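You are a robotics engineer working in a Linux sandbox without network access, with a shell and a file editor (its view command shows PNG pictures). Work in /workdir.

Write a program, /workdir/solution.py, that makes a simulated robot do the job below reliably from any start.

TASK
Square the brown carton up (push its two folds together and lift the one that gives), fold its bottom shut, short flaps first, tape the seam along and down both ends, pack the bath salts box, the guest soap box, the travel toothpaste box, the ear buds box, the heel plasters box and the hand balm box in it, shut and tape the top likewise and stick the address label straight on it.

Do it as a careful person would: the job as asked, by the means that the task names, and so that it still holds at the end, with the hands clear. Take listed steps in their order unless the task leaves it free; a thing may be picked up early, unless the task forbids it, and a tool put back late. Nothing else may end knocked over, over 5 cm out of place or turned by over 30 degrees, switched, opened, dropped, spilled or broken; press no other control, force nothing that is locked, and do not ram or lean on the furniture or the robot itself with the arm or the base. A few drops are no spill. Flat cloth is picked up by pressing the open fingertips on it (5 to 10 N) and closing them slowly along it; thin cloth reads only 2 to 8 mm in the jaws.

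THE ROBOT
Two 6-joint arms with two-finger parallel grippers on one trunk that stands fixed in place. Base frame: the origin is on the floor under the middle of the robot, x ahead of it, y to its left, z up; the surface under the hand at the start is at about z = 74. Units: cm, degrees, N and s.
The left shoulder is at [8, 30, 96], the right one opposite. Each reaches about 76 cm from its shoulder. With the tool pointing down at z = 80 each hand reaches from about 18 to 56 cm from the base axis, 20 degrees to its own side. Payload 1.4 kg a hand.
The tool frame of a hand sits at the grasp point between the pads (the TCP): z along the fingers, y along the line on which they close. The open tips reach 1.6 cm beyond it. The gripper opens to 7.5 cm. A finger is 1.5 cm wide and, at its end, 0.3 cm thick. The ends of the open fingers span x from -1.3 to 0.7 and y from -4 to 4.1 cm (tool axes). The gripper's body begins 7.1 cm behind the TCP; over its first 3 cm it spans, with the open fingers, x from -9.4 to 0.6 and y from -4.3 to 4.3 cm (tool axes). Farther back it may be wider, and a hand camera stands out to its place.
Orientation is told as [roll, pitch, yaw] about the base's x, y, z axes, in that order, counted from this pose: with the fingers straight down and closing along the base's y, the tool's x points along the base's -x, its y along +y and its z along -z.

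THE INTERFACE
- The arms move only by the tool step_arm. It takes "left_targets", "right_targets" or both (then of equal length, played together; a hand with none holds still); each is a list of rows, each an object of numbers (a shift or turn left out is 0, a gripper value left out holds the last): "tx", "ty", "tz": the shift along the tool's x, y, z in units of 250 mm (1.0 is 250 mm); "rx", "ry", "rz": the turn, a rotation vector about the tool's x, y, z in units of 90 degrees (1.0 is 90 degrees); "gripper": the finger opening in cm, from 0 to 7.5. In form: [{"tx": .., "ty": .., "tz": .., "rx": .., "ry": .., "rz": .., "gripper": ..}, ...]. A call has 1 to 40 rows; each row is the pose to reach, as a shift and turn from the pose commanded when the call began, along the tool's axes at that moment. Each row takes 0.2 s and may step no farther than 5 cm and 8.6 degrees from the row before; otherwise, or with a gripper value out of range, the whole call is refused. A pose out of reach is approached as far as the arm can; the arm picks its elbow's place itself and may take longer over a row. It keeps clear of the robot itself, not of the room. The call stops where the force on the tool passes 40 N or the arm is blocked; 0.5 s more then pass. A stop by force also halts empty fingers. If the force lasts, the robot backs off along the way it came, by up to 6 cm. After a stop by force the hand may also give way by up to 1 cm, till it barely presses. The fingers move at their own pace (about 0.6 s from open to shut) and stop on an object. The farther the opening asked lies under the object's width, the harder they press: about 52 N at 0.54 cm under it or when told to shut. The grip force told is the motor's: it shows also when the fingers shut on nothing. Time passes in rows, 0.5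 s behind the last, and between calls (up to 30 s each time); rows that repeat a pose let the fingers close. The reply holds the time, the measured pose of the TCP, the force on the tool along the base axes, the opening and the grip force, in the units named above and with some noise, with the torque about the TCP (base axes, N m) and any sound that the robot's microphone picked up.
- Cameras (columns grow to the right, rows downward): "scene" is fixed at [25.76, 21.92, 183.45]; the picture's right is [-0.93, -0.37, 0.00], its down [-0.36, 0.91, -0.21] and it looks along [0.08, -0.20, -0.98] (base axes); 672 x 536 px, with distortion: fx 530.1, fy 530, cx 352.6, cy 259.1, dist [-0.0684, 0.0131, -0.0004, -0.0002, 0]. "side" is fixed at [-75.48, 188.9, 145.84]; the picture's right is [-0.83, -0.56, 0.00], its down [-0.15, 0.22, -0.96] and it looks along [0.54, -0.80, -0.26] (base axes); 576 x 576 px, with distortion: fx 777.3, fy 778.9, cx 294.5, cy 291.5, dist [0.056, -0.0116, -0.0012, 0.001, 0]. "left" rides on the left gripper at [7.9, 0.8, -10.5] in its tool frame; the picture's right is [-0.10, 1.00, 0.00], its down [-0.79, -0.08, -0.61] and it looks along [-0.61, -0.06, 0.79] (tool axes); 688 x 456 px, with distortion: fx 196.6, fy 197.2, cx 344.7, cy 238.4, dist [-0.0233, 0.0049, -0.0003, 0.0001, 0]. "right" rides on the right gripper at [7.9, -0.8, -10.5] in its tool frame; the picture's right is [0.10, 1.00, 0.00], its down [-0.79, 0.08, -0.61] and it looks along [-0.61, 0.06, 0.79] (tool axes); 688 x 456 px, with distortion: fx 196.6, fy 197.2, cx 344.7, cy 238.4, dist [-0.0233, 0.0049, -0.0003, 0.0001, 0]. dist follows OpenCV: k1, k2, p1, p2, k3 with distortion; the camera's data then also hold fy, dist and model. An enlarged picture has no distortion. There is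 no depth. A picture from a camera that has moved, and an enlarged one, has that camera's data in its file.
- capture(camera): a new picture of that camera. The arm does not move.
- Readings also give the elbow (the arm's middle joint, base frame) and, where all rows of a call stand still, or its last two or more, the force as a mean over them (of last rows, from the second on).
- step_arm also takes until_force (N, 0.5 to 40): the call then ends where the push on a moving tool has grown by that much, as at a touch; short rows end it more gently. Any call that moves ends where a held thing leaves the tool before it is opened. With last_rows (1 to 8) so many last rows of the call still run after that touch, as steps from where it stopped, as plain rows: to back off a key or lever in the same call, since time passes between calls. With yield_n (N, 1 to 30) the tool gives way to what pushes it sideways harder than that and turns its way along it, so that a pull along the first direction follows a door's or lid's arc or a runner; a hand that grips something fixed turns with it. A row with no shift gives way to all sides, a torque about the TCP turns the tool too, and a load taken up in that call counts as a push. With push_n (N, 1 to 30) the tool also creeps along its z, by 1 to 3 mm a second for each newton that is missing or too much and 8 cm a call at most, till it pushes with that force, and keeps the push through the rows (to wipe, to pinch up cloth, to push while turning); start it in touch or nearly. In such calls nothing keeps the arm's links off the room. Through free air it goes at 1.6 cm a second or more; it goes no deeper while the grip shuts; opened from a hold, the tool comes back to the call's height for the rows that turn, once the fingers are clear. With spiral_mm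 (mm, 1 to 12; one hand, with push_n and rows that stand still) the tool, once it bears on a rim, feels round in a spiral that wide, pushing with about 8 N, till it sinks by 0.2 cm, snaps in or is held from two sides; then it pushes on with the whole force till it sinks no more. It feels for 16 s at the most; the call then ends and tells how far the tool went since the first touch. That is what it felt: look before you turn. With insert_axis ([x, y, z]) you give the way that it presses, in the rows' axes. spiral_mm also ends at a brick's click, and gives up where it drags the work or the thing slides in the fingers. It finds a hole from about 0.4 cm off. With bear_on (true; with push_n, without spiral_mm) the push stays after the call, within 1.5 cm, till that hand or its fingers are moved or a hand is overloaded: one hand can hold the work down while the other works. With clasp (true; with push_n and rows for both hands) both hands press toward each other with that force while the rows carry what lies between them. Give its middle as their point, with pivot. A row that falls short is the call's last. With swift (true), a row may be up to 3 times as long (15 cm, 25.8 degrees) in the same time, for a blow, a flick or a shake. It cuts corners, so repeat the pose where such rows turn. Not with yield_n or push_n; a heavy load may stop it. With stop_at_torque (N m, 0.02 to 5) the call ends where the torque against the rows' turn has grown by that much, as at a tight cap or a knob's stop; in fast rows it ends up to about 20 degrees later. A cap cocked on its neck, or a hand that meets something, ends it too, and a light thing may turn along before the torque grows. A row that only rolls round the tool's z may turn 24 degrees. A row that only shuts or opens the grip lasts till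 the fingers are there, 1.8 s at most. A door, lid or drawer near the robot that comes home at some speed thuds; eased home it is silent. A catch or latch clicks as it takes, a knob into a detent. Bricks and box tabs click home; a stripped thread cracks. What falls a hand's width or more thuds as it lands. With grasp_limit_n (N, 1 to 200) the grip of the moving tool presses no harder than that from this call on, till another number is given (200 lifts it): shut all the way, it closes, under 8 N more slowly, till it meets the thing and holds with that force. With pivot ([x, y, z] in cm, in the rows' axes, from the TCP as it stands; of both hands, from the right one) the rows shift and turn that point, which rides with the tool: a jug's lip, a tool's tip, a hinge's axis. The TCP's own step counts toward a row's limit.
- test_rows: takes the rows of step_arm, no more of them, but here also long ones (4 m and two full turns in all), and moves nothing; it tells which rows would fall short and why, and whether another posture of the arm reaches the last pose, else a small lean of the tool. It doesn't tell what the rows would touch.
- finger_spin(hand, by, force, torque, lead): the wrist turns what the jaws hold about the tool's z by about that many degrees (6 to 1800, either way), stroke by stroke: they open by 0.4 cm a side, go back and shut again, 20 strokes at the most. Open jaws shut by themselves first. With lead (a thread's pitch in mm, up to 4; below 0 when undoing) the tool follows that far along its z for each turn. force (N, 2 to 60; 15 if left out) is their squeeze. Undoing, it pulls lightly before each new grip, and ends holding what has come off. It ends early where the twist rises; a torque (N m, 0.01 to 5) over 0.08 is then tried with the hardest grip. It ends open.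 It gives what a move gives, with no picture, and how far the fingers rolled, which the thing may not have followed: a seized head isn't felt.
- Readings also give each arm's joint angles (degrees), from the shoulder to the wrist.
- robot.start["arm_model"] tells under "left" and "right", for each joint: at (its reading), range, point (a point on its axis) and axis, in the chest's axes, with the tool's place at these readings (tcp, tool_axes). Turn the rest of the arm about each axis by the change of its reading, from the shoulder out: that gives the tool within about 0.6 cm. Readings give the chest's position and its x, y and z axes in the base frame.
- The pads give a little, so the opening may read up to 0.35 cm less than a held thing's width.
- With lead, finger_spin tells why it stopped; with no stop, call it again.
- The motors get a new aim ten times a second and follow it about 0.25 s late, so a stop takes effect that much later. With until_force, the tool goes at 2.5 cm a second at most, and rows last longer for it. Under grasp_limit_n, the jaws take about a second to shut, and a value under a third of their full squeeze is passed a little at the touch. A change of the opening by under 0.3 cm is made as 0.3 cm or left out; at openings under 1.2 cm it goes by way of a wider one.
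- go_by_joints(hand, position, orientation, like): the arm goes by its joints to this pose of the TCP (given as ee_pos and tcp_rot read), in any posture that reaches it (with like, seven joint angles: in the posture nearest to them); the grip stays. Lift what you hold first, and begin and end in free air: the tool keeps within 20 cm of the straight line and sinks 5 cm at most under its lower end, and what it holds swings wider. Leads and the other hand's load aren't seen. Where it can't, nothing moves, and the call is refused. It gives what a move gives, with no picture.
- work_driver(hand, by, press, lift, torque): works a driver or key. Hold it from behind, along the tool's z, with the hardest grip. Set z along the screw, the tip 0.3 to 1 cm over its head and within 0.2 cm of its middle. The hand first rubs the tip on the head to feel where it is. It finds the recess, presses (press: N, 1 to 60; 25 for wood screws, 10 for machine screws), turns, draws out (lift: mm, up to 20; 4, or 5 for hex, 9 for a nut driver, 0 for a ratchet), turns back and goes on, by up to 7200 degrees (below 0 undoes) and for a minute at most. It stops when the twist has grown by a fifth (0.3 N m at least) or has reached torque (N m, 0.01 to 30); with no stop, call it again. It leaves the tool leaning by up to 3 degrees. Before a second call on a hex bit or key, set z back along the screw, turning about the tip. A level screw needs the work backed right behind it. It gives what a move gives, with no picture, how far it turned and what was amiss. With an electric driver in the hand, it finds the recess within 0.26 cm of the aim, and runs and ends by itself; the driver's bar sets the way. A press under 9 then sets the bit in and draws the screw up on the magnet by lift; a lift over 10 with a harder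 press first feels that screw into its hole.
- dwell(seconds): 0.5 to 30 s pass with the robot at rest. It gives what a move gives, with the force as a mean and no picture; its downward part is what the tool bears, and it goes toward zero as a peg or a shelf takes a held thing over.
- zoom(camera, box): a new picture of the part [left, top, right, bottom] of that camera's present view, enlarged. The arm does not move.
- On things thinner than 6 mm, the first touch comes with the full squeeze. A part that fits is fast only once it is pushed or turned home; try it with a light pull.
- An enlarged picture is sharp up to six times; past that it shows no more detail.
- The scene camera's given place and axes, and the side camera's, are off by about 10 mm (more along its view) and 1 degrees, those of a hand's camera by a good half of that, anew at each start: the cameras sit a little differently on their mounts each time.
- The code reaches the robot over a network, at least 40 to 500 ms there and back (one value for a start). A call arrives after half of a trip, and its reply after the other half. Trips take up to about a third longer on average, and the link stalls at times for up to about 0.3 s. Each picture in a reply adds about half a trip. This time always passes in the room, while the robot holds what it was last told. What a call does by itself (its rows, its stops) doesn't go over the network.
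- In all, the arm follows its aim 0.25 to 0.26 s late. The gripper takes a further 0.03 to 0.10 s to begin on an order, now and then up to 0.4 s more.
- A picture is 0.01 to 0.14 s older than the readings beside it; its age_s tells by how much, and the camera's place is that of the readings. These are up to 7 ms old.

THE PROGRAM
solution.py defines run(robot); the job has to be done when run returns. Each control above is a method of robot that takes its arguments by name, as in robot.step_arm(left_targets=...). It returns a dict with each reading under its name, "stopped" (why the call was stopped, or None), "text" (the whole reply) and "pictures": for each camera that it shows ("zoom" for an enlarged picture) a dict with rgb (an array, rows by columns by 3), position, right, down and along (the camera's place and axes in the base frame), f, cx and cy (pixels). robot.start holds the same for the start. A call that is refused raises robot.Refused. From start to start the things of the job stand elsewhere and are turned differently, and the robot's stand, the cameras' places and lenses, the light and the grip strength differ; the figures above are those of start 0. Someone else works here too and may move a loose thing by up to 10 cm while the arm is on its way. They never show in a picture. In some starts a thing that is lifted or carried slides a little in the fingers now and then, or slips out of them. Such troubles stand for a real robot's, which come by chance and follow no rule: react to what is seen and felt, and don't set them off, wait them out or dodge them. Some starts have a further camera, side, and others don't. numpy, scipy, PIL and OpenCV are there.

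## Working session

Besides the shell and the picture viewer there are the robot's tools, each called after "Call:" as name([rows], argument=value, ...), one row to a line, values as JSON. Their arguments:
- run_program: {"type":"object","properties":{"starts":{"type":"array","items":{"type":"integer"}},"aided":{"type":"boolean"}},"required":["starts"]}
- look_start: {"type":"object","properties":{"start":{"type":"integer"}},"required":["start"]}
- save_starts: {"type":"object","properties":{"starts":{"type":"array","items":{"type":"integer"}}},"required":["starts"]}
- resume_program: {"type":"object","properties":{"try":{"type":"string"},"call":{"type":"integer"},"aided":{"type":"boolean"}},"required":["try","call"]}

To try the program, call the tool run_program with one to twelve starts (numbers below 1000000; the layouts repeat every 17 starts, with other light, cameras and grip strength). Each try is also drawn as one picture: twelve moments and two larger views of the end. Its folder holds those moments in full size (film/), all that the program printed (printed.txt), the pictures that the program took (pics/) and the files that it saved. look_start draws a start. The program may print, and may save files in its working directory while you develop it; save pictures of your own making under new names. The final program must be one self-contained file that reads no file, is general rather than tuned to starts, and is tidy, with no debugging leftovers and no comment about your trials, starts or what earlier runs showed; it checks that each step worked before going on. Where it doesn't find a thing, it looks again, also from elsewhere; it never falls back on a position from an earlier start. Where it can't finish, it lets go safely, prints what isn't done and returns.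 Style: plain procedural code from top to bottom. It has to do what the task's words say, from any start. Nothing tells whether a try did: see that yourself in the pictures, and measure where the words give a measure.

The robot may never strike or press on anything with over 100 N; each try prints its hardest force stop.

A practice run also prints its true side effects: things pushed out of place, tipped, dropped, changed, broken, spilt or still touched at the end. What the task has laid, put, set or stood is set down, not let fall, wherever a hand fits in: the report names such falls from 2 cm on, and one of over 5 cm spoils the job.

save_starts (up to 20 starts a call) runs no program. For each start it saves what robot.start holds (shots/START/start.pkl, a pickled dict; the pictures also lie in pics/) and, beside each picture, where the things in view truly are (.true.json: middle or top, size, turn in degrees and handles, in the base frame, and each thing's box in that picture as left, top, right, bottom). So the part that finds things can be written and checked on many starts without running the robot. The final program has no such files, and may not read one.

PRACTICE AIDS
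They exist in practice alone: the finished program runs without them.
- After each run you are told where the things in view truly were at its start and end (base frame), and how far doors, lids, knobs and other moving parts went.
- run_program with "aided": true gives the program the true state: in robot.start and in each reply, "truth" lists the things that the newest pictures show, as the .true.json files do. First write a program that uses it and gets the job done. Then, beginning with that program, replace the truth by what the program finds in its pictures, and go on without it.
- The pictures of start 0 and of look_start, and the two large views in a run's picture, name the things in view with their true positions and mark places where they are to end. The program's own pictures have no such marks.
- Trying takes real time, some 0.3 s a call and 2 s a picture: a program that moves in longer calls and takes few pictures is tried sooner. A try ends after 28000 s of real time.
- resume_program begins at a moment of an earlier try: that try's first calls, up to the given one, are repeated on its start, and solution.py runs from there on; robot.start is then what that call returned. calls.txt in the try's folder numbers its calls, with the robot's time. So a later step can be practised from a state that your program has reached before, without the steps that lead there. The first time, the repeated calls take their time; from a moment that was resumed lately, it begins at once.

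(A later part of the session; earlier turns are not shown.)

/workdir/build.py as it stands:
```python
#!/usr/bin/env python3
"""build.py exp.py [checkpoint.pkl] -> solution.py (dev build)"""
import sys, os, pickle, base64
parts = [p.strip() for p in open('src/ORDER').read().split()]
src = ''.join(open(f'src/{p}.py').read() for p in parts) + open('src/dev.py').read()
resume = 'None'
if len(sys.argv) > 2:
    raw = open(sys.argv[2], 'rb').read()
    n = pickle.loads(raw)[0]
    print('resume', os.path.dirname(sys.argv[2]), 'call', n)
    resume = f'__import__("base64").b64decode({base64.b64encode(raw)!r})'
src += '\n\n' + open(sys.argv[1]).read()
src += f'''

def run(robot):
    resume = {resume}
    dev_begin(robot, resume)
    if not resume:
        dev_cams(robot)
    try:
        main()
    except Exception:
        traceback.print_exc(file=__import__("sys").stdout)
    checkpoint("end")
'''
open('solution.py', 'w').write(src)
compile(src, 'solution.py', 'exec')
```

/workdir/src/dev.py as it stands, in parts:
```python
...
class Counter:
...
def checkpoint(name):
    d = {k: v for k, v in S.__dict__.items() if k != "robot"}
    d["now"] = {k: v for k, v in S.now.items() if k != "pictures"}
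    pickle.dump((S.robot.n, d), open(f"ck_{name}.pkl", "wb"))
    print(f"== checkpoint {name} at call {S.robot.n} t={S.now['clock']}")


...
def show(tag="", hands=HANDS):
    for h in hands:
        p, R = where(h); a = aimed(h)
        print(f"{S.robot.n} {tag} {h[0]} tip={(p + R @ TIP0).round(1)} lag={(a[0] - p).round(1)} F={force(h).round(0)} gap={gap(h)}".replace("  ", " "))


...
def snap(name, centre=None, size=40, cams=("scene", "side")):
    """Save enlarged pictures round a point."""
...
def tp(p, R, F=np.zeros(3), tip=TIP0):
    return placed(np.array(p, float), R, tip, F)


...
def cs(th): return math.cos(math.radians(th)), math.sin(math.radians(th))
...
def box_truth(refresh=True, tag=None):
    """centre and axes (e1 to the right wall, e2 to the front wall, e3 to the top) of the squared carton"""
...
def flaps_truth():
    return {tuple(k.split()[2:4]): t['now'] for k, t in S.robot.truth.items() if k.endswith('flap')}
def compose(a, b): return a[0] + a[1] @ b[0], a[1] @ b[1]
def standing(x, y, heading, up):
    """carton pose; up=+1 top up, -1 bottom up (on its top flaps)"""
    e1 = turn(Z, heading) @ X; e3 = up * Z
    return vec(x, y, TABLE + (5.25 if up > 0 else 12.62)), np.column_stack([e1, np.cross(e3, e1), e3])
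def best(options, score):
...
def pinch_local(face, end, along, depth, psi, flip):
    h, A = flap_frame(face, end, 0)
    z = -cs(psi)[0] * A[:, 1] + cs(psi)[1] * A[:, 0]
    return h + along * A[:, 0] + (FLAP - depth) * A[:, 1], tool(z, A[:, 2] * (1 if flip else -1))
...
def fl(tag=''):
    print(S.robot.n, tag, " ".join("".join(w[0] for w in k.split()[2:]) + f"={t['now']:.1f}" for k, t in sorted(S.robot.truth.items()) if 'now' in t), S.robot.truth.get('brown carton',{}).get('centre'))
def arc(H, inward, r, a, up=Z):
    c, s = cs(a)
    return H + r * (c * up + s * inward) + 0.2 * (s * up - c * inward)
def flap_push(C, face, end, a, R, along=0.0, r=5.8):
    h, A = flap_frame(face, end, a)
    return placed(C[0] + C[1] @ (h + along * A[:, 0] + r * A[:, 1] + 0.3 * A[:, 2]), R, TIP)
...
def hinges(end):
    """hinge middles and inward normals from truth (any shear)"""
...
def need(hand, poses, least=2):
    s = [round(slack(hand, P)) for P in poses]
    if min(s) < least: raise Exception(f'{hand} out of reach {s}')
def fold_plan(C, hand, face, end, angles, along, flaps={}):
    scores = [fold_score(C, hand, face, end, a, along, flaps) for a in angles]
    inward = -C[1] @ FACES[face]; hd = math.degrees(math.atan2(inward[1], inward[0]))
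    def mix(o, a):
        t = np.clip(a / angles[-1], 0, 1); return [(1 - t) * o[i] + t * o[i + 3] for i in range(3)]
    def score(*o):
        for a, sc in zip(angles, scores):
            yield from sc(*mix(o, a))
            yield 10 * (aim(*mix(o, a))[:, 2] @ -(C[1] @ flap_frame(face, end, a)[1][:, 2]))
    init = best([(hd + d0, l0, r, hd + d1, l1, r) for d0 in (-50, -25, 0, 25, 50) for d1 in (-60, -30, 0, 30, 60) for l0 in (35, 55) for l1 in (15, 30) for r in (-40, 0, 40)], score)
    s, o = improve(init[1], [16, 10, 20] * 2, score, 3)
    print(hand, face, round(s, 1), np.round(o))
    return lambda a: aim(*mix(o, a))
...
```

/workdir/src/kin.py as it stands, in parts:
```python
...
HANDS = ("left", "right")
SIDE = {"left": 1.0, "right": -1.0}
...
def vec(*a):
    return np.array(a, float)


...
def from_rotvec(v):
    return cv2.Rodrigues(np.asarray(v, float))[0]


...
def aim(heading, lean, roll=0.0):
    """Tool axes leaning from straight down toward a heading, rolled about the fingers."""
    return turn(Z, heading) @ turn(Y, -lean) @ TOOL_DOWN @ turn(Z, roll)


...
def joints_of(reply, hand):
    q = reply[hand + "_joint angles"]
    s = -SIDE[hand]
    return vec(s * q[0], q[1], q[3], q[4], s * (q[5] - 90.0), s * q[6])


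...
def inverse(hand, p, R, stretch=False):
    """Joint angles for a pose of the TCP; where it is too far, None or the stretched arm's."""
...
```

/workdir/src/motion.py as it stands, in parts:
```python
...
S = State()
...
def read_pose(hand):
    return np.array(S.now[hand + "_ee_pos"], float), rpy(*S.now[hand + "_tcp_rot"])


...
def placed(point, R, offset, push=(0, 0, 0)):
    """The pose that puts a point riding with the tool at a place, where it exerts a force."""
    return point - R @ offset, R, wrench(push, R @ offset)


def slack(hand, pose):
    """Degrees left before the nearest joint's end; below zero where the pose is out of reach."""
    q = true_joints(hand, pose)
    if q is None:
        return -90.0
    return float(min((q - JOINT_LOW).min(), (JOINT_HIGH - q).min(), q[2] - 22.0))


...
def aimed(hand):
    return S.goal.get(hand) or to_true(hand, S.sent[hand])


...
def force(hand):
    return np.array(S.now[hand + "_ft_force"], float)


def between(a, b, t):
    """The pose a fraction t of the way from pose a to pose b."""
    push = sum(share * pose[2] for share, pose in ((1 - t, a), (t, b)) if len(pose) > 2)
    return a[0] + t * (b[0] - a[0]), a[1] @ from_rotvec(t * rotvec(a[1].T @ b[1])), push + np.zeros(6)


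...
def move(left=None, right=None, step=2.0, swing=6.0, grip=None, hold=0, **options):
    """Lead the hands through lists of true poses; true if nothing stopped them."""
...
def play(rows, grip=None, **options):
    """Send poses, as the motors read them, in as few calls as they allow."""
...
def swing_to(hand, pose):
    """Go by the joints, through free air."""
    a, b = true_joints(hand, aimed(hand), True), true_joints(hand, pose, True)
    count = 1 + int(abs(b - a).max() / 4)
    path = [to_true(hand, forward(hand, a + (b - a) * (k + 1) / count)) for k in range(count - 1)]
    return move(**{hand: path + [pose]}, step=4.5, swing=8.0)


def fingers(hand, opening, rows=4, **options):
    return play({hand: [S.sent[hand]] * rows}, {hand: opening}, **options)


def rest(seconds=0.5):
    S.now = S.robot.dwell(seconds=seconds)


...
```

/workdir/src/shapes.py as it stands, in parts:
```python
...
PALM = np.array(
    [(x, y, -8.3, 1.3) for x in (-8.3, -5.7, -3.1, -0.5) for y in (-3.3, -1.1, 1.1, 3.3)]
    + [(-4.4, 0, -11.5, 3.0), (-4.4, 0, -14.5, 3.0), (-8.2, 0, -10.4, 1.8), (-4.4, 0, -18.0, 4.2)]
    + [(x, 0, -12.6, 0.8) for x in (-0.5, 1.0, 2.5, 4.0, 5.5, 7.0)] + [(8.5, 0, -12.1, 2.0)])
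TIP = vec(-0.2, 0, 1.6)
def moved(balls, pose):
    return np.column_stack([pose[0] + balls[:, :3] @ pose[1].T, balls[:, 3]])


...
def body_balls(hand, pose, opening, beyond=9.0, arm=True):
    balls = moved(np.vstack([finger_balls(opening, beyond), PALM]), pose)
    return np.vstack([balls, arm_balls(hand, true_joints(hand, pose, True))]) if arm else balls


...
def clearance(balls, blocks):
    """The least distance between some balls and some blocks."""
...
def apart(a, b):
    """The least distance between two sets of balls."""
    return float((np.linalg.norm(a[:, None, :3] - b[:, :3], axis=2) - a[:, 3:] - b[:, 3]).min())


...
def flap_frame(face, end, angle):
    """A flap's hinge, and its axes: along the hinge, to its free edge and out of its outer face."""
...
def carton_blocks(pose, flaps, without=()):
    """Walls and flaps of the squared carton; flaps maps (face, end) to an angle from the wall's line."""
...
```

```bash
cd /workdir && python3 - <<'EOF'
s=open('src/dev.py').read()
s=s.replace("def fold_plan(C, hand, face, end, angles, along, flaps={}):","def fold_plan(C, hand, face, end, angles, along, flaps={}, other=None):")
s=s.replace("""            yield 10 * (aim(*mix(o, a))""","""            if other: yield apart(other(a), body_balls(hand, flap_push(C, face, end, a, aim(*mix(o, a)), along), 0)) - 0.5
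            yield 10 * (aim(*mix(o, a))""")
s=s.replace("for d0 in (-50, -25, 0, 25, 50) for d1 in (-60, -30, 0, 30, 60) for l0 in (35, 55) for l1 in (15, 30) for r in (-40, 0, 40)","for d0 in (-80, -50, 0, 50, 80) for d1 in (-120, -60, 0, 60, 120) for l0 in (35, 55) for l1 in (15, 40) for r in (-40, 0, 40)")
s+='''
PARK = {'left': (vec(15, 58, 100), aim(70, 30)), 'right': (vec(15, -58, 100), aim(-70, 30))}
def up(hand, dz, *more):
    p, R = aimed(hand)[:2]; move(**{hand: [(p + dz * Z, R)]})
def yaw_carton(C, D, end='bottom'):
    def sc(along, psi, flip):
        L = pinch_local('back', end, along, 2.0, psi, flip)
        for P in (C, D): yield slack('left', compose(P, L)) / 10
        yield clearance(moved(PALM, L), carton_blocks((np.zeros(3), np.eye(3)), {})) * 2
    s, o = best(itertools.product((-5, -2, 0, 2, 5), range(-50, 51, 10), (0, 1)), sc); L = pinch_local('back', end, o[0], 2.0, *o[1:])
    p, R = compose(C, L); swing_to('left', (p + 6 * Z, R)); fingers('left', 4); move([(p, R)]); fingers('left', 0, 5)
    move([compose((between(C, D, t)[0] + 0.3 * Z, between(C, D, t)[1]), L) for t in (0.3, 0.6, 1)], step=1, swing=4, hold=1)
    fingers('left', 3); up('left', 6); fingers('left', 0)
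def break_long(C, end, flaps, top=80):
    Rl = fold_plan(C, 'left', 'back', end, (0, 40, top), 0, flaps)
    Rr = fold_plan(C, 'right', 'front', end, (0, 40, top), 0, flaps, lambda a: body_balls('left', flap_push(C, 'back', end, a, Rl(a)), 0))
    def P(h, a, F):
        face, R = ('back', Rl(a)) if h == 'left' else ('front', Rr(a))
        hh, A = flap_frame(face, end, a)
        return placed(C[0] + C[1] @ (hh + 5.8 * A[:, 1] + 0.3 * A[:, 2]), R, TIP, -F * C[1] @ A[:, 2])
    for h in HANDS: need(h, [P(h, a, 0) for a in (-20, 0, 45, top)])
    for h in HANDS: p, R = P(h, -25, 0)[:2]; swing_to(h, (p + 5 * Z, R))
    def both(seq, **k): move(*[[P(h, *a) for a in seq] for h in HANDS], **k)
    both([(-20, 0)]); both([(0, 1)], step=0.7)
    for a, F in ((15, 5), (30, 7), (45, 7), (60, 7), (top, 7)):
        both([(a, F)], step=0.8, hold=1); fl(a)
    show(); snap('long', C[0] + 3 * Z, 50)
    both([(60, 3), (40, 0), (20, 0)]); fl('back')
'''
open('src/dev.py','w').write(s)
EOF
cat > exp/e25.py <<'EOF'
def main():
    for h in HANDS: up(h,5)
    play({h:[S.sent[h]]*3 for h in HANDS},{h:0 for h in HANDS})
    swing_to('right',PARK['right'])
    C=box_truth(); yaw_carton(C,standing(45,-3,-55,-1)); C=box_truth(tag='yawed'); checkpoint('yawed')
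    break_long(C,'bottom',flaps_truth())
EOF
python3 build.py exp/e25.py runs/032_start5/ck_end.pkl
```

```text
resume runs/032_start5 call 83
```

Call:
resume_program(try="runs/032_start5", call=83, aided=true)

```text
start 5: the program ran to its end; ended at 194 s after 28 calls; force stops 0; side effects: parcel back bottom is still touched; parcel front bottom is still touched; picture: runs/034_start5/film.png
truly, at the start (base frame, cm): brown carton middle [50.3, 3.5, 74.2], turned -90.0 degrees; bath salts box middle [52.3, 31.6, 76.0], turned -140.0 degrees; brown carton inside top [45.8, 3.5, 81.8], turned -90.0 degrees; guest soap box middle [43.6, 20.6, 75.5], turned 149.0 degrees; travel toothpaste box middle [70.2, 3.2, 75.4], turned -93.0 degrees; ear buds box middle [60.4, -30.4, 75.9], turned 28.0 degrees; heel plasters box middle [54.5, 46.1, 75.2], turned -149.0 degrees; hand balm box middle [46.7, -31.2, 76.0], turned -75.0 degrees; address label middle [69.8, 25.5, 81.5], turned -74.0 degrees; brown carton back bottom flap middle [41.3, -11.5, 75.1], turned to 0.0 degrees (shut 90.0, open 0.0); brown carton right bottom flap middle [41.7, -15.0, 74.4], turned to -0.0 degrees (shut 90.0, open 0.0); brown carton back wall middle [50.2, -11.5, 75.1], turned to 178.0 degrees (shut 90.0, open 0.0); brown carton front bottom flap middle [41.4, 3.5, 74.2], turned to 0.0 degrees (shut 90.0, open 0.0); brown carton left bottom flap middle [41.8, 7.0, 74.8], turned to 0.0 degrees (shut 90.0, open 0.0); brown carton left wall middle [50.3, 7.0, 74.8], turned to 2.0 degrees (shut 90.0, open 0.0); brown carton back top flap middle [59.1, -11.5, 75.1], turned to 0.0 degrees (shut 90.0, open 0.0)
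truly, at the end (base frame, cm): brown carton middle [37.8, -6.8, 90.2], turned -57.0 degrees; bath salts box middle [52.3, 31.6, 76.0], turned -140.0 degrees; brown carton inside top [44.5, -2.5, 93.9], turned -57.0 degrees; guest soap box middle [43.6, 21.0, 75.5], turned 151.0 degrees; travel toothpaste box middle [70.2, 3.2, 75.4], turned -93.0 degrees; ear buds box middle [60.4, -30.4, 75.9], turned 28.0 degrees; heel plasters box middle [54.5, 46.1, 75.2], turned -149.0 degrees; hand balm box middle [46.7, -31.2, 76.0], turned -75.0 degrees; address label middle [69.8, 25.5, 81.5], turned -74.0 degrees; brown carton back bottom flap middle [51.0, 1.6, 97.6], turned to 5.1 degrees (shut 90.0, open 0.0); brown carton front bottom flap middle [38.6, -6.3, 99.0], turned to 2.5 degrees (shut 90.0, open 0.0); brown carton back wall middle [50.6, 1.4, 88.8], turned to 90.6 degrees (shut 90.0, open 0.0); brown carton left bottom flap middle [40.3, 4.3, 96.3], turned to 55.2 degrees (shut 90.0, open 0.0); brown carton right bottom flap middle [48.9, -8.8, 95.5], turned to 68.0 degrees (shut 90.0, open 0.0); brown carton front top flap middle [37.0, -7.3, 81.3], turned to -0.5 degrees (shut 90.0, open 0.0); brown carton right wall middle [50.3, -12.1, 89.4], turned to 89.4 degrees (shut 90.0, open 0.0)
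truly, parts that move: brown carton back bottom flap turns from 90 (shut) to 0 (open) degrees: 0 at the start, -1.5 to 5.5 on the way, 5.1 at the end; brown carton right bottom flap turns from 90 (shut) to 0 (open) degrees: -0 at the start, -0 to 68.3 on the way, 68 at the end; brown carton back wall turns from 90 (shut) to 0 (open) degrees: 178 at the start, 90.6 to 178 on the way, 90.6 at the end; brown carton front bottom flap turns from 90 (shut) to 0 (open) degrees: 0 at the start, -1.5 to 3.8 on the way, 2.5 at the end; brown carton left bottom flap turns from 90 (shut) to 0 (open) degrees: 0 at the start, 0 to 55.2 on the way, 55.2 at the end; brown carton left wall turns from 90 (shut) to 0 (open) degrees: 2 at the start, 2 to 89.4 on the way, 89.3 at the end; brown carton back top flap turns from 90 (shut) to 0 (open) degrees: 0 at the start, 0 to 6.7 on the way, 5.9 at the end; brown carton right wall turns from 90 (shut) to 0 (open) degrees: 86.8 at the start, 86.8 to 89.4 on the way, 89.4 at the end
99 B yawed O=[44.6 -2.6 86.6] e1=[ 0.55 -0.84  0.  ] e3=[ 0. -0. -1.] err=0.3 bbf=0 bw=93 fbf=-1 lbf=55 lw=87 rbf=68 rw=87
== checkpoint yawed at call 99 t=168.2
left back 1.7 [-97.  65.   0. -99.  38. -10.]
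right front 2.5 [ 33.  35. -40.  61.  45. -50.]
104 15 bbf=5.3 bw=90.6 fbf=3.8 lbf=55.0 lw=89.4 rbf=68.1 rw=89.4 [38.2, -6.7, 86.6]
105 30 bbf=5.4 bw=90.7 fbf=3.7 lbf=55.0 lw=89.3 rbf=68.1 rw=89.3 [38.4, -6.7, 86.6]
106 45 bbf=5.4 bw=90.7 fbf=3.6 lbf=55.1 lw=89.3 rbf=68.1 rw=89.3 [38.3, -6.7, 86.6]
107 60 bbf=5.5 bw=90.7 fbf=3.7 ftf=0.9 lbf=55.1 lw=89.3 rbf=68.1 [38.2, -6.8, 86.6]
108 80 bbf=5.5 bw=90.7 fbf=3.6 ftf=-0.5 lbf=55.1 lw=89.3 rbf=68.1 [38.4, -6.8, 86.6]
108 l tip=[51.6 1.5 94.9] lag=[-5. -3.1 -1.9] F=[ 1. 11. 7.] gap=0.0
108 r tip=[38. -6.4 89. ] lag=[4.7 2.7 3.8] F=[-5. -4. 8.] gap=0.0
111 back bbf=5.1 bw=90.6 fbf=2.6 ftf=-0.5 lbf=55.2 rbf=68.0 rw=89.4 [37.8, -6.8, 90.1]
== checkpoint end at call 111 t=193.9
```

```bash
cd /workdir && cat > exp/e26.py <<'EOF'
def main():
    play({h:[S.sent[h]]*3 for h in HANDS},{h:0 for h in HANDS})
    C=box_truth(); O,H=hinges('bottom')
    Rs={h:fold_plan(C,h,h,'bottom',(60,100,140),0) for h in HANDS}
    def P(h,a,r=5.0): return tp(arc(*H[h],r,a),Rs[h](a),tip=TIP,F=5*(cs(a)[0]*H[h][1]-cs(a)[1]*Z)*min(1,max(0,a-50)/50))
    def both(seq,**k): move(*[[P(h,a) for a in seq] for h in HANDS],**k)
    both([40])
    for top,hold in ((133,0),(133,0),(133,0),(133,5),(133,30),(133,30)):
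        both(list(range(50,top,15))+[top],step=1.5,hold=1)
        if hold: rest(hold)
        fl(f'push {top} {hold}')
        both(range(top,35,-15),step=1.5,hold=1); fl('back')
    rest(30); fl('30 s')
    for h in HANDS: up(h,7)
    swing_to('right',PARK['right'])
    C=box_truth(); yaw_carton(C,standing(45,-3,-55,-1)); C=box_truth(tag='yawed'); checkpoint('yawed')
    break_long(C,'bottom',flaps_truth())
EOF
python3 build.py exp/e26.py runs/032_start5/ck_end.pkl
```

```text
resume runs/032_start5 call 83
```

Call:
resume_program(try="runs/032_start5", call=83, aided=true)

```text
start 5: the program ran to its end; ended at 310 s after 37 calls; force stops 0; side effects: none; picture: runs/035_start5/film.png
truly, at the start (base frame, cm): brown carton middle [50.3, 3.5, 74.2], turned -90.0 degrees; bath salts box middle [52.3, 31.6, 76.0], turned -140.0 degrees; brown carton inside top [45.8, 3.5, 81.8], turned -90.0 degrees; guest soap box middle [43.6, 20.6, 75.5], turned 149.0 degrees; travel toothpaste box middle [70.2, 3.2, 75.4], turned -93.0 degrees; ear buds box middle [60.4, -30.4, 75.9], turned 28.0 degrees; heel plasters box middle [54.5, 46.1, 75.2], turned -149.0 degrees; hand balm box middle [46.7, -31.2, 76.0], turned -75.0 degrees; address label middle [69.8, 25.5, 81.5], turned -74.0 degrees; brown carton back bottom flap middle [41.3, -11.5, 75.1], turned to 0.0 degrees (shut 90.0, open 0.0); brown carton right bottom flap middle [41.7, -15.0, 74.4], turned to -0.0 degrees (shut 90.0, open 0.0); brown carton back wall middle [50.2, -11.5, 75.1], turned to 178.0 degrees (shut 90.0, open 0.0); brown carton front bottom flap middle [41.4, 3.5, 74.2], turned to 0.0 degrees (shut 90.0, open 0.0); brown carton left bottom flap middle [41.8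, 7.0, 74.8], turned to 0.0 degrees (shut 90.0, open 0.0); brown carton left wall middle [50.3, 7.0, 74.8], turned to 2.0 degrees (shut 90.0, open 0.0); brown carton back top flap middle [59.1, -11.5, 75.1], turned to 0.0 degrees (shut 90.0, open 0.0)
truly, at the end (base frame, cm): brown carton middle [39.9, 0.1, 86.6], turned -86.0 degrees; bath salts box middle [52.3, 31.6, 76.0], turned -140.0 degrees; brown carton inside top [47.6, 0.7, 91.1], turned -86.0 degrees; guest soap box middle [43.6, 21.0, 75.5], turned 151.0 degrees; travel toothpaste box middle [70.2, 3.2, 75.4], turned -93.0 degrees; ear buds box middle [60.4, -30.4, 75.9], turned 28.0 degrees; heel plasters box middle [54.5, 46.1, 75.2], turned -149.0 degrees; hand balm box middle [46.7, -31.2, 76.0], turned -75.0 degrees; address label middle [69.8, 25.5, 81.5], turned -74.0 degrees; brown carton left bottom flap middle [46.9, 7.7, 91.1], turned to 93.4 degrees (shut 90.0, open 0.0); brown carton back bottom flap middle [55.4, 0.7, 95.5], turned to -1.5 degrees (shut 90.0, open 0.0); brown carton front bottom flap middle [39.9, 0.1, 95.5], turned to -1.4 degrees (shut 90.0, open 0.0); brown carton left wall middle [46.8, 11.5, 86.6], turned to 87.4 degrees (shut 90.0, open 0.0); brown carton right bottom flap middle [48.4, -7.0, 91.1], turned to 93.6 degrees (shut 90.0, open 0.0); brown carton back wall middle [55.3, 0.7, 86.6], turned to 92.6 degrees (shut 90.0, open 0.0); brown carton right wall middle [48.5, -10.8, 86.6], turned to 87.4 degrees (shut 90.0, open 0.0)
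truly, parts that move: brown carton back bottom flap turns from 90 (shut) to 0 (open) degrees: 0 at the start, -1.6 to 0 on the way, -1.5 at the end; brown carton right bottom flap turns from 90 (shut) to 0 (open) degrees: -0 at the start, -0 to 149.2 on the way, 93.6 at the end; brown carton back wall turns from 90 (shut) to 0 (open) degrees: 178 at the start, 92.5 to 178 on the way, 92.6 at the end; brown carton front bottom flap turns from 90 (shut) to 0 (open) degrees: 0 at the start, -1.5 to 0 on the way, -1.4 at the end; brown carton left bottom flap turns from 90 (shut) to 0 (open) degrees: 0 at the start, 0 to 149.9 on the way, 93.4 at the end; brown carton left wall turns from 90 (shut) to 0 (open) degrees: 2 at the start, 2 to 87.5 on the way, 87.4 at the end; brown carton back top flap turns from 90 (shut) to 0 (open) degrees: 0 at the start, 0 to 6.8 on the way, 6.7 at the end; brown carton right wall turns from 90 (shut) to 0 (open) degrees: 86.8 at the start, 86.8 to 87.5 on the way, 87.4 at the end
left left 1.6 [-124.   55.    0.  -74.   15.    0.]
right right 1.8 [ 26.  32.   0.  94.  12. -10.]
90 push 133 0 bw=92.5 fbf=-1.5 lbf=140.0 lw=87.5 rbf=145.4 rtf=-1.0 rw=87.5 [38.4, -3.4, 86.6]
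91 back bbf=-1.5 bw=92.6 fbf=-1.5 lbf=74.6 lw=87.4 rbf=78.3 rw=87.4 [38.4, -3.4, 86.6]
92 push 133 0 bw=92.6 lbf=144.0 ltf=1.3 lw=87.4 rbf=146.4 rtf=-1.0 rw=87.4 [38.5, -3.4, 86.6]
93 back bbf=-1.5 bw=92.6 fbf=-1.5 lbf=79.9 lw=87.4 rbf=82.7 rw=87.4 [38.5, -3.4, 86.6]
94 push 133 0 bw=92.6 lbf=145.7 ltf=1.3 lw=87.4 rbf=146.7 rtf=-1.0 rw=87.4 [38.5, -3.4, 86.6]
95 back bbf=-1.5 bw=92.6 fbf=-1.5 lbf=83.1 lw=87.4 rbf=85.0 rw=87.4 [38.5, -3.4, 86.6]
97 push 133 5 bw=92.6 lbf=147.3 ltf=1.3 lw=87.4 rbf=145.9 rtf=-1.0 rw=87.4 [38.5, -3.4, 86.6]
98 back bbf=-1.5 bw=92.6 fbf=-1.5 lbf=88.8 lw=87.4 rbf=88.0 rw=87.4 [38.5, -3.4, 86.6]
100 push 133 30 bw=92.6 lbf=149.6 ltf=1.3 lw=87.4 rbf=149.2 rtf=-0.9 rw=87.4 [38.5, -3.4, 86.6]
101 back bbf=-1.5 bw=92.6 fbf=-1.5 lbf=93.9 lw=87.4 rbf=94.2 rw=87.4 [38.5, -3.4, 86.6]
103 push 133 30 bw=92.6 lbf=149.9 ltf=1.3 lw=87.4 rbf=148.5 rtf=-0.9 rw=87.4 [38.5, -3.4, 86.6]
104 back bbf=-1.5 bw=92.6 fbf=-1.5 lbf=93.9 lw=87.4 rbf=94.0 rw=87.4 [38.5, -3.4, 86.6]
105 30 s bbf=-1.5 bw=92.6 fbf=-1.5 lbf=93.9 lw=87.4 rbf=94.0 rw=87.4 [38.5, -3.4, 86.6]
120 B yawed O=[47.6  0.4 86.6] e1=[ 0.06 -1.    0.  ] e3=[-0. -0. -1.] err=0.3 bbf=-2 bw=93 fbf=-1 lbf=93 lw=87 rbf=94 rw=87
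== checkpoint yawed at call 120 t=309.6
left back -0.7 [-96.  50.  50. -56.  15.  40.]
right front 2.3 [  4.  55. -40.   4.  60. -70.]
Traceback (most recent call last):
  File "solution.py", line 823, in run
    main()
    ~~~~^^
  File "solution.py", line 814, in main
    break_long(C,'bottom',flaps_truth())
    ~~~~~~~~~~^^^^^^^^^^^^^^^^^^^^^^^^^^
  File "solution.py", line 788, in break_long
    for h in HANDS: need(h, [P(h, a, 0) for a in (-20, 0, 45, top)])
                    ~~~~^^^^^^^^^^^^^^^^^^^^^^^^^^^^^^^^^^^^^^^^^^^^
  File "solution.py", line 741, in need
    if min(s) < least: raise Exception(f'{hand} out of reach {s}')
                       ^^^^^^^^^^^^^^^^^^^^^^^^^^^^^^^^^^^^^^^^^^^
Exception: left out of reach [-90, -7, 25, 2]
== checkpoint end at call 120 t=309.6
```

```bash
cd /workdir && ls runs/035_start5/film && tail -22 runs/035_start5/calls.txt | cut -c1-150
```

```text
00_142s.png
01_144s.png
02_144s.png
03_152s.png
04_162s.png
05_172s.png
06_215s.png
07_252s.png
08_286s.png
09_294s.png
10_310s.png
11_310s.png
99 184.4 s step_arm
100 215.0 s dwell
101 218.4 s step_arm
102 221.6 s step_arm
103 252.1 s dwell
104 255.5 s step_arm
105 286.1 s dwell
106 287.3 s step_arm
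107 288.7 s step_arm
108 294.1 s step_arm
109 294.1 s capture
110 294.3 s capture
111 297.3 s step_arm
112 299.5 s step_arm
113 300.7 s step_arm
114 302.5 s step_arm
115 304.4 s step_arm
116 306.6 s step_arm
117 308.0 s step_arm
118 309.6 s step_arm
119 309.6 s capture
120 309.8 s capture
```

View /workdir/runs/035_start5/film.png

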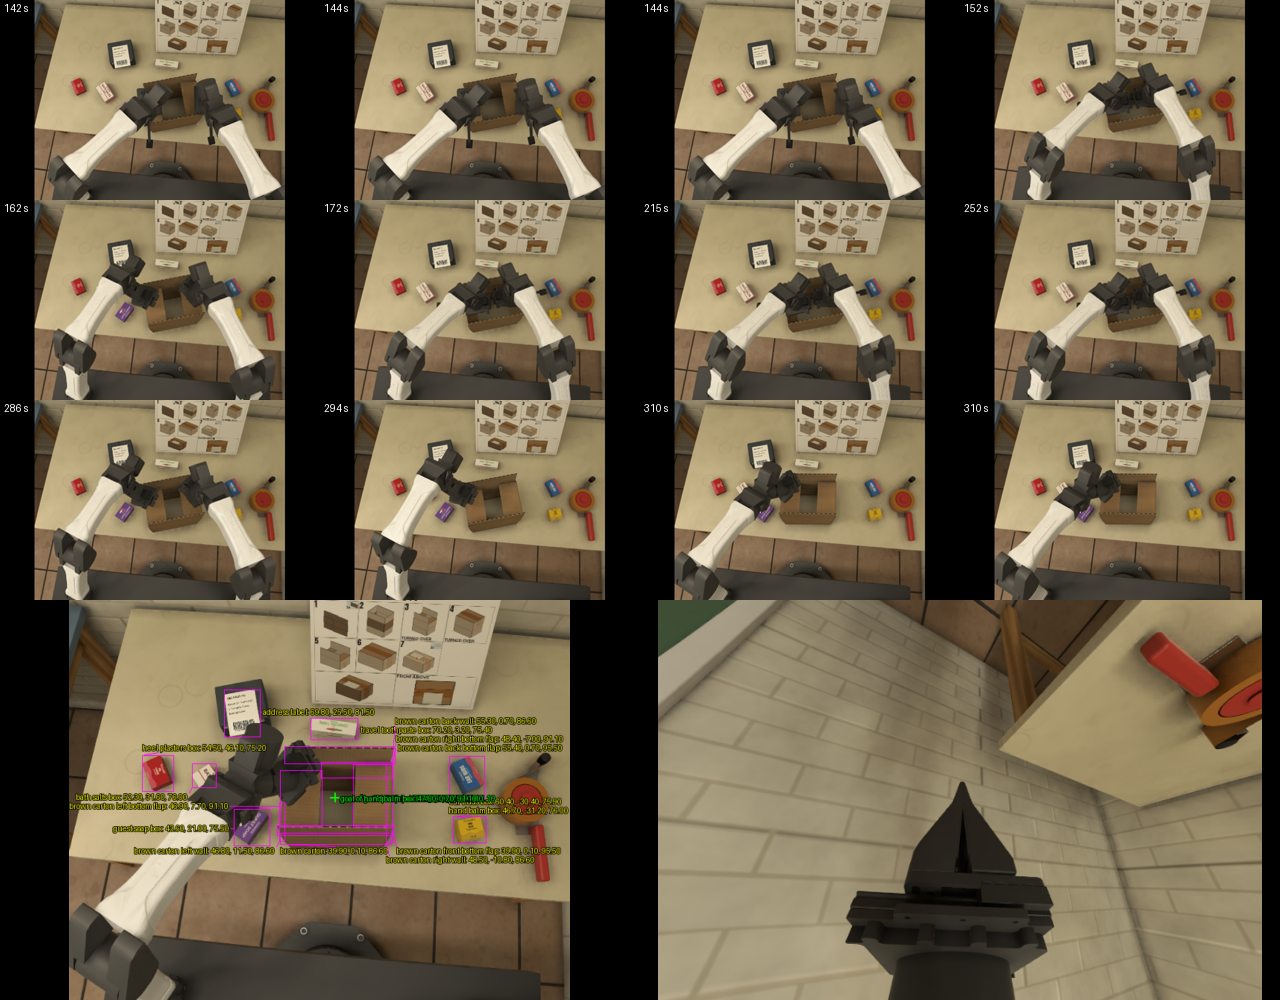

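```bash
cd /workdir && cat > exp/e27.py <<'EOF'
def main():
    rng=np.random.default_rng(1); log=[]
    for h in HANDS: swing_to(h,(vec(35,32*SIDE[h],98),aim(0,30)))
    for k in range(60):
        paths={}
        for h in HANDS:
            while True:
                if k%3==0: P=(vec(rng.uniform(32,55),rng.uniform(18,40)*SIDE[h],rng.uniform(92,104)),aim(rng.uniform(-40,40),rng.uniform(10,55),rng.uniform(-50,50)))
                else: a=aimed(h); P=(a[0]+rng.normal(0,1.5,3),from_rotvec(rng.normal(0,0.06,3))@a[1])
                if slack(h,P)>10 and P[0][2]>90: break
            paths[h]=P
        q0={h:joints_of(S.now,h) for h in HANDS}
        if k%3==0:
            for h in HANDS: swing_to(h,paths[h])
        else: move(**{h:[paths[h]] for h in HANDS},step=1 if k%2 else 2,hold=k%2)
        for h in HANDS: log.append((h,k,q0[h],inverse(h,*S.sent[h]),inverse(h,*read_pose(h),True),np.r_[force(h),S.now[h+'_ft_torque']]))
    pickle.dump(log,open('fr.pkl','wb'))
EOF
python3 build.py exp/e27.py
```

```text
(no output)
```

Call:
run_program(starts=[5,20])

```text
start 5: the program ran to its end; ended at 189 s after 82 calls; force stops 0; side effects: none; picture: runs/036_start5/film.png
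truly, at the start (base frame, cm): brown carton middle [50.3, 3.5, 74.2], turned -90.0 degrees; bath salts box middle [52.3, 31.6, 76.0], turned -140.0 degrees; brown carton inside top [45.8, 3.5, 81.8], turned -90.0 degrees; guest soap box middle [43.6, 20.6, 75.5], turned 149.0 degrees; travel toothpaste box middle [70.2, 3.2, 75.4], turned -93.0 degrees; ear buds box middle [60.4, -30.4, 75.9], turned 28.0 degrees; heel plasters box middle [54.5, 46.1, 75.2], turned -149.0 degrees; hand balm box middle [46.7, -31.2, 76.0], turned -75.0 degrees; address label middle [69.8, 25.5, 81.5], turned -74.0 degrees; brown carton back bottom flap middle [41.3, -11.5, 75.1], turned to 0.0 degrees (shut 90.0, open 0.0); brown carton right bottom flap middle [41.7, -15.0, 74.4], turned to -0.0 degrees (shut 90.0, open 0.0); brown carton back wall middle [50.2, -11.5, 75.1], turned to 178.0 degrees (shut 90.0, open 0.0); brown carton front bottom flap middle [41.4, 3.5, 74.2], turned to 0.0 degrees (shut 90.0, open 0.0); brown carton left bottom flap middle [41.8, 7.0, 74.8], turned to 0.0 degrees (shut 90.0, open 0.0); brown carton left wall middle [50.3, 7.0, 74.8], turned to 2.0 degrees (shut 90.0, open 0.0); brown carton back top flap middle [59.1, -11.5, 75.1], turned to 0.0 degrees (shut 90.0, open 0.0)
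truly, at the end (base frame, cm): brown carton middle [50.3, 3.5, 74.2], turned -90.0 degrees; bath salts box middle [52.3, 31.6, 76.0], turned -140.0 degrees; brown carton inside top [45.8, 3.5, 81.8], turned -90.0 degrees; guest soap box middle [43.6, 20.6, 75.5], turned 149.0 degrees; travel toothpaste box middle [70.2, 3.2, 75.4], turned -93.0 degrees; ear buds box middle [60.4, -30.4, 75.9], turned 28.0 degrees; heel plasters box middle [54.5, 46.1, 75.2], turned -149.0 degrees; hand balm box middle [46.7, -31.2, 76.0], turned -75.0 degrees; address label middle [69.8, 25.5, 81.5], turned -74.0 degrees; brown carton left wall middle [50.3, 7.0, 74.8], turned to 2.0 degrees (shut 90.0, open 0.0); brown carton left bottom flap middle [41.8, 7.0, 74.8], turned to 0.0 degrees (shut 90.0, open 0.0); red tape gun middle [50.9, -45.2, 76.9], turned 5.0 degrees; brown carton left top flap middle [58.8, 7.0, 74.8], turned to 0.0 degrees (shut 90.0, open 0.0); brown carton front bottom flap middle [41.4, 3.5, 74.2], turned to 0.0 degrees (shut 90.0, open 0.0); label feeder middle [72.3, 26.2, 77.7], turned -74.0 degrees; brown carton front top flap middle [59.1, 3.5, 74.2], turned to 0.0 degrees (shut 90.0, open 0.0)
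truly, parts that move: brown carton back bottom flap turns from 90 (shut) to 0 (open) degrees: 0 at the start, 0 to 0 on the way, 0 at the end; brown carton right bottom flap turns from 90 (shut) to 0 (open) degrees: -0 at the start, -0 to -0 on the way, -0 at the end; brown carton back wall turns from 90 (shut) to 0 (open) degrees: 178 at the start, 178 to 178 on the way, 178 at the end; brown carton front bottom flap turns from 90 (shut) to 0 (open) degrees: 0 at the start, 0 to 0 on the way, 0 at the end; brown carton left bottom flap turns from 90 (shut) to 0 (open) degrees: 0 at the start, 0 to 0 on the way, 0 at the end; brown carton left wall turns from 90 (shut) to 0 (open) degrees: 2 at the start, 2 to 2 on the way, 2 at the end; brown carton back top flap turns from 90 (shut) to 0 (open) degrees: 0 at the start, 0 to 0 on the way, 0 at the end; brown carton left top flap turns from 90 (shut) to 0 (open) degrees: 0 at the start, 0 to 0 on the way, 0 at the end
== checkpoint end at call 82 t=189.1

start 20: the program ran to its end; ended at 190 s after 82 calls; force stops 0; side effects: none; picture: runs/036_start20/film.png
truly, at the start (base frame, cm): brown carton middle [43.6, 1.1, 74.2], turned -86.0 degrees; bath salts box middle [46.0, 23.7, 76.0], turned 5.0 degrees; brown carton inside top [39.2, 0.8, 81.8], turned -86.0 degrees; guest soap box middle [47.3, 33.7, 75.5], turned 4.0 degrees; travel toothpaste box middle [63.1, 9.1, 75.4], turned -94.0 degrees; ear buds box middle [66.1, -11.2, 75.9], turned 135.0 degrees; heel plasters box middle [33.7, 30.7, 75.2], turned 24.0 degrees; hand balm box middle [33.7, -32.5, 76.0], turned 17.0 degrees; address label middle [58.7, 35.6, 81.5], turned -112.0 degrees; brown carton back bottom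 flap middle [35.7, -14.4, 75.1], turned to 0.0 degrees (shut 90.0, open 0.0); brown carton front bottom flap middle [34.8, 0.6, 74.2], turned to 0.0 degrees (shut 90.0, open 0.0); brown carton back wall middle [44.6, -13.8, 75.1], turned to 178.0 degrees (shut 90.0, open 0.0); brown carton left bottom flap middle [34.9, 4.1, 74.8], turned to 0.0 degrees (shut 90.0, open 0.0); brown carton left wall middle [43.4, 4.6, 74.8], turned to 2.0 degrees (shut 90.0, open 0.0); brown carton back top flap middle [53.5, -13.3, 75.1], turned to 0.0 degrees (shut 90.0, open 0.0); label feeder middle [61.1, 34.6, 77.7], turned -112.0 degrees
truly, at the end (base frame, cm): brown carton middle [43.6, 1.1, 74.2], turned -86.0 degrees; bath salts box middle [46.0, 23.7, 76.0], turned 5.0 degrees; brown carton inside top [39.2, 0.8, 81.8], turned -86.0 degrees; guest soap box middle [47.3, 33.7, 75.5], turned 4.0 degrees; travel toothpaste box middle [63.1, 9.1, 75.4], turned -94.0 degrees; ear buds box middle [66.1, -11.2, 75.9], turned 135.0 degrees; heel plasters box middle [33.7, 30.7, 75.2], turned 24.0 degrees; hand balm box middle [33.7, -32.5, 76.0], turned 17.0 degrees; address label middle [58.7, 35.6, 81.5], turned -112.0 degrees; red tape gun middle [56.1, -35.9, 76.9], turned 7.0 degrees; label feeder middle [61.1, 34.6, 77.7], turned -112.0 degrees; brown carton left top flap middle [51.9, 5.2, 74.8], turned to 0.0 degrees (shut 90.0, open 0.0); brown carton left wall middle [43.4, 4.6, 74.8], turned to 2.0 degrees (shut 90.0, open 0.0); brown carton left bottom flap middle [34.9, 4.1, 74.8], turned to 0.0 degrees (shut 90.0, open 0.0); brown carton front top flap middle [52.5, 1.7, 74.2], turned to 0.0 degrees (shut 90.0, open 0.0); brown carton front bottom flap middle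 [34.8, 0.6, 74.2], turned to 0.0 degrees (shut 90.0, open 0.0)
truly, parts that move: brown carton back bottom flap turns from 90 (shut) to 0 (open) degrees: 0 at the start, 0 to 0 on the way, 0 at the end; brown carton front bottom flap turns from 90 (shut) to 0 (open) degrees: 0 at the start, 0 to 0 on the way, 0 at the end; brown carton back wall turns from 90 (shut) to 0 (open) degrees: 178 at the start, 178 to 178 on the way, 178 at the end; brown carton left bottom flap turns from 90 (shut) to 0 (open) degrees: 0 at the start, 0 to 0 on the way, 0 at the end; brown carton left wall turns from 90 (shut) to 0 (open) degrees: 2 at the start, 2 to 2 on the way, 2 at the end; brown carton back top flap turns from 90 (shut) to 0 (open) degrees: 0 at the start, 0 to 0 on the way, 0 at the end; brown carton front top flap turns from 90 (shut) to 0 (open) degrees: 0 at the start, 0 to 0 on the way, 0 at the end; brown carton left top flap turns from 90 (shut) to 0 (open) degrees: 0 at the start, 0 to 0 on the way, 0 at the end
== checkpoint end at call 82 t=190.3
```

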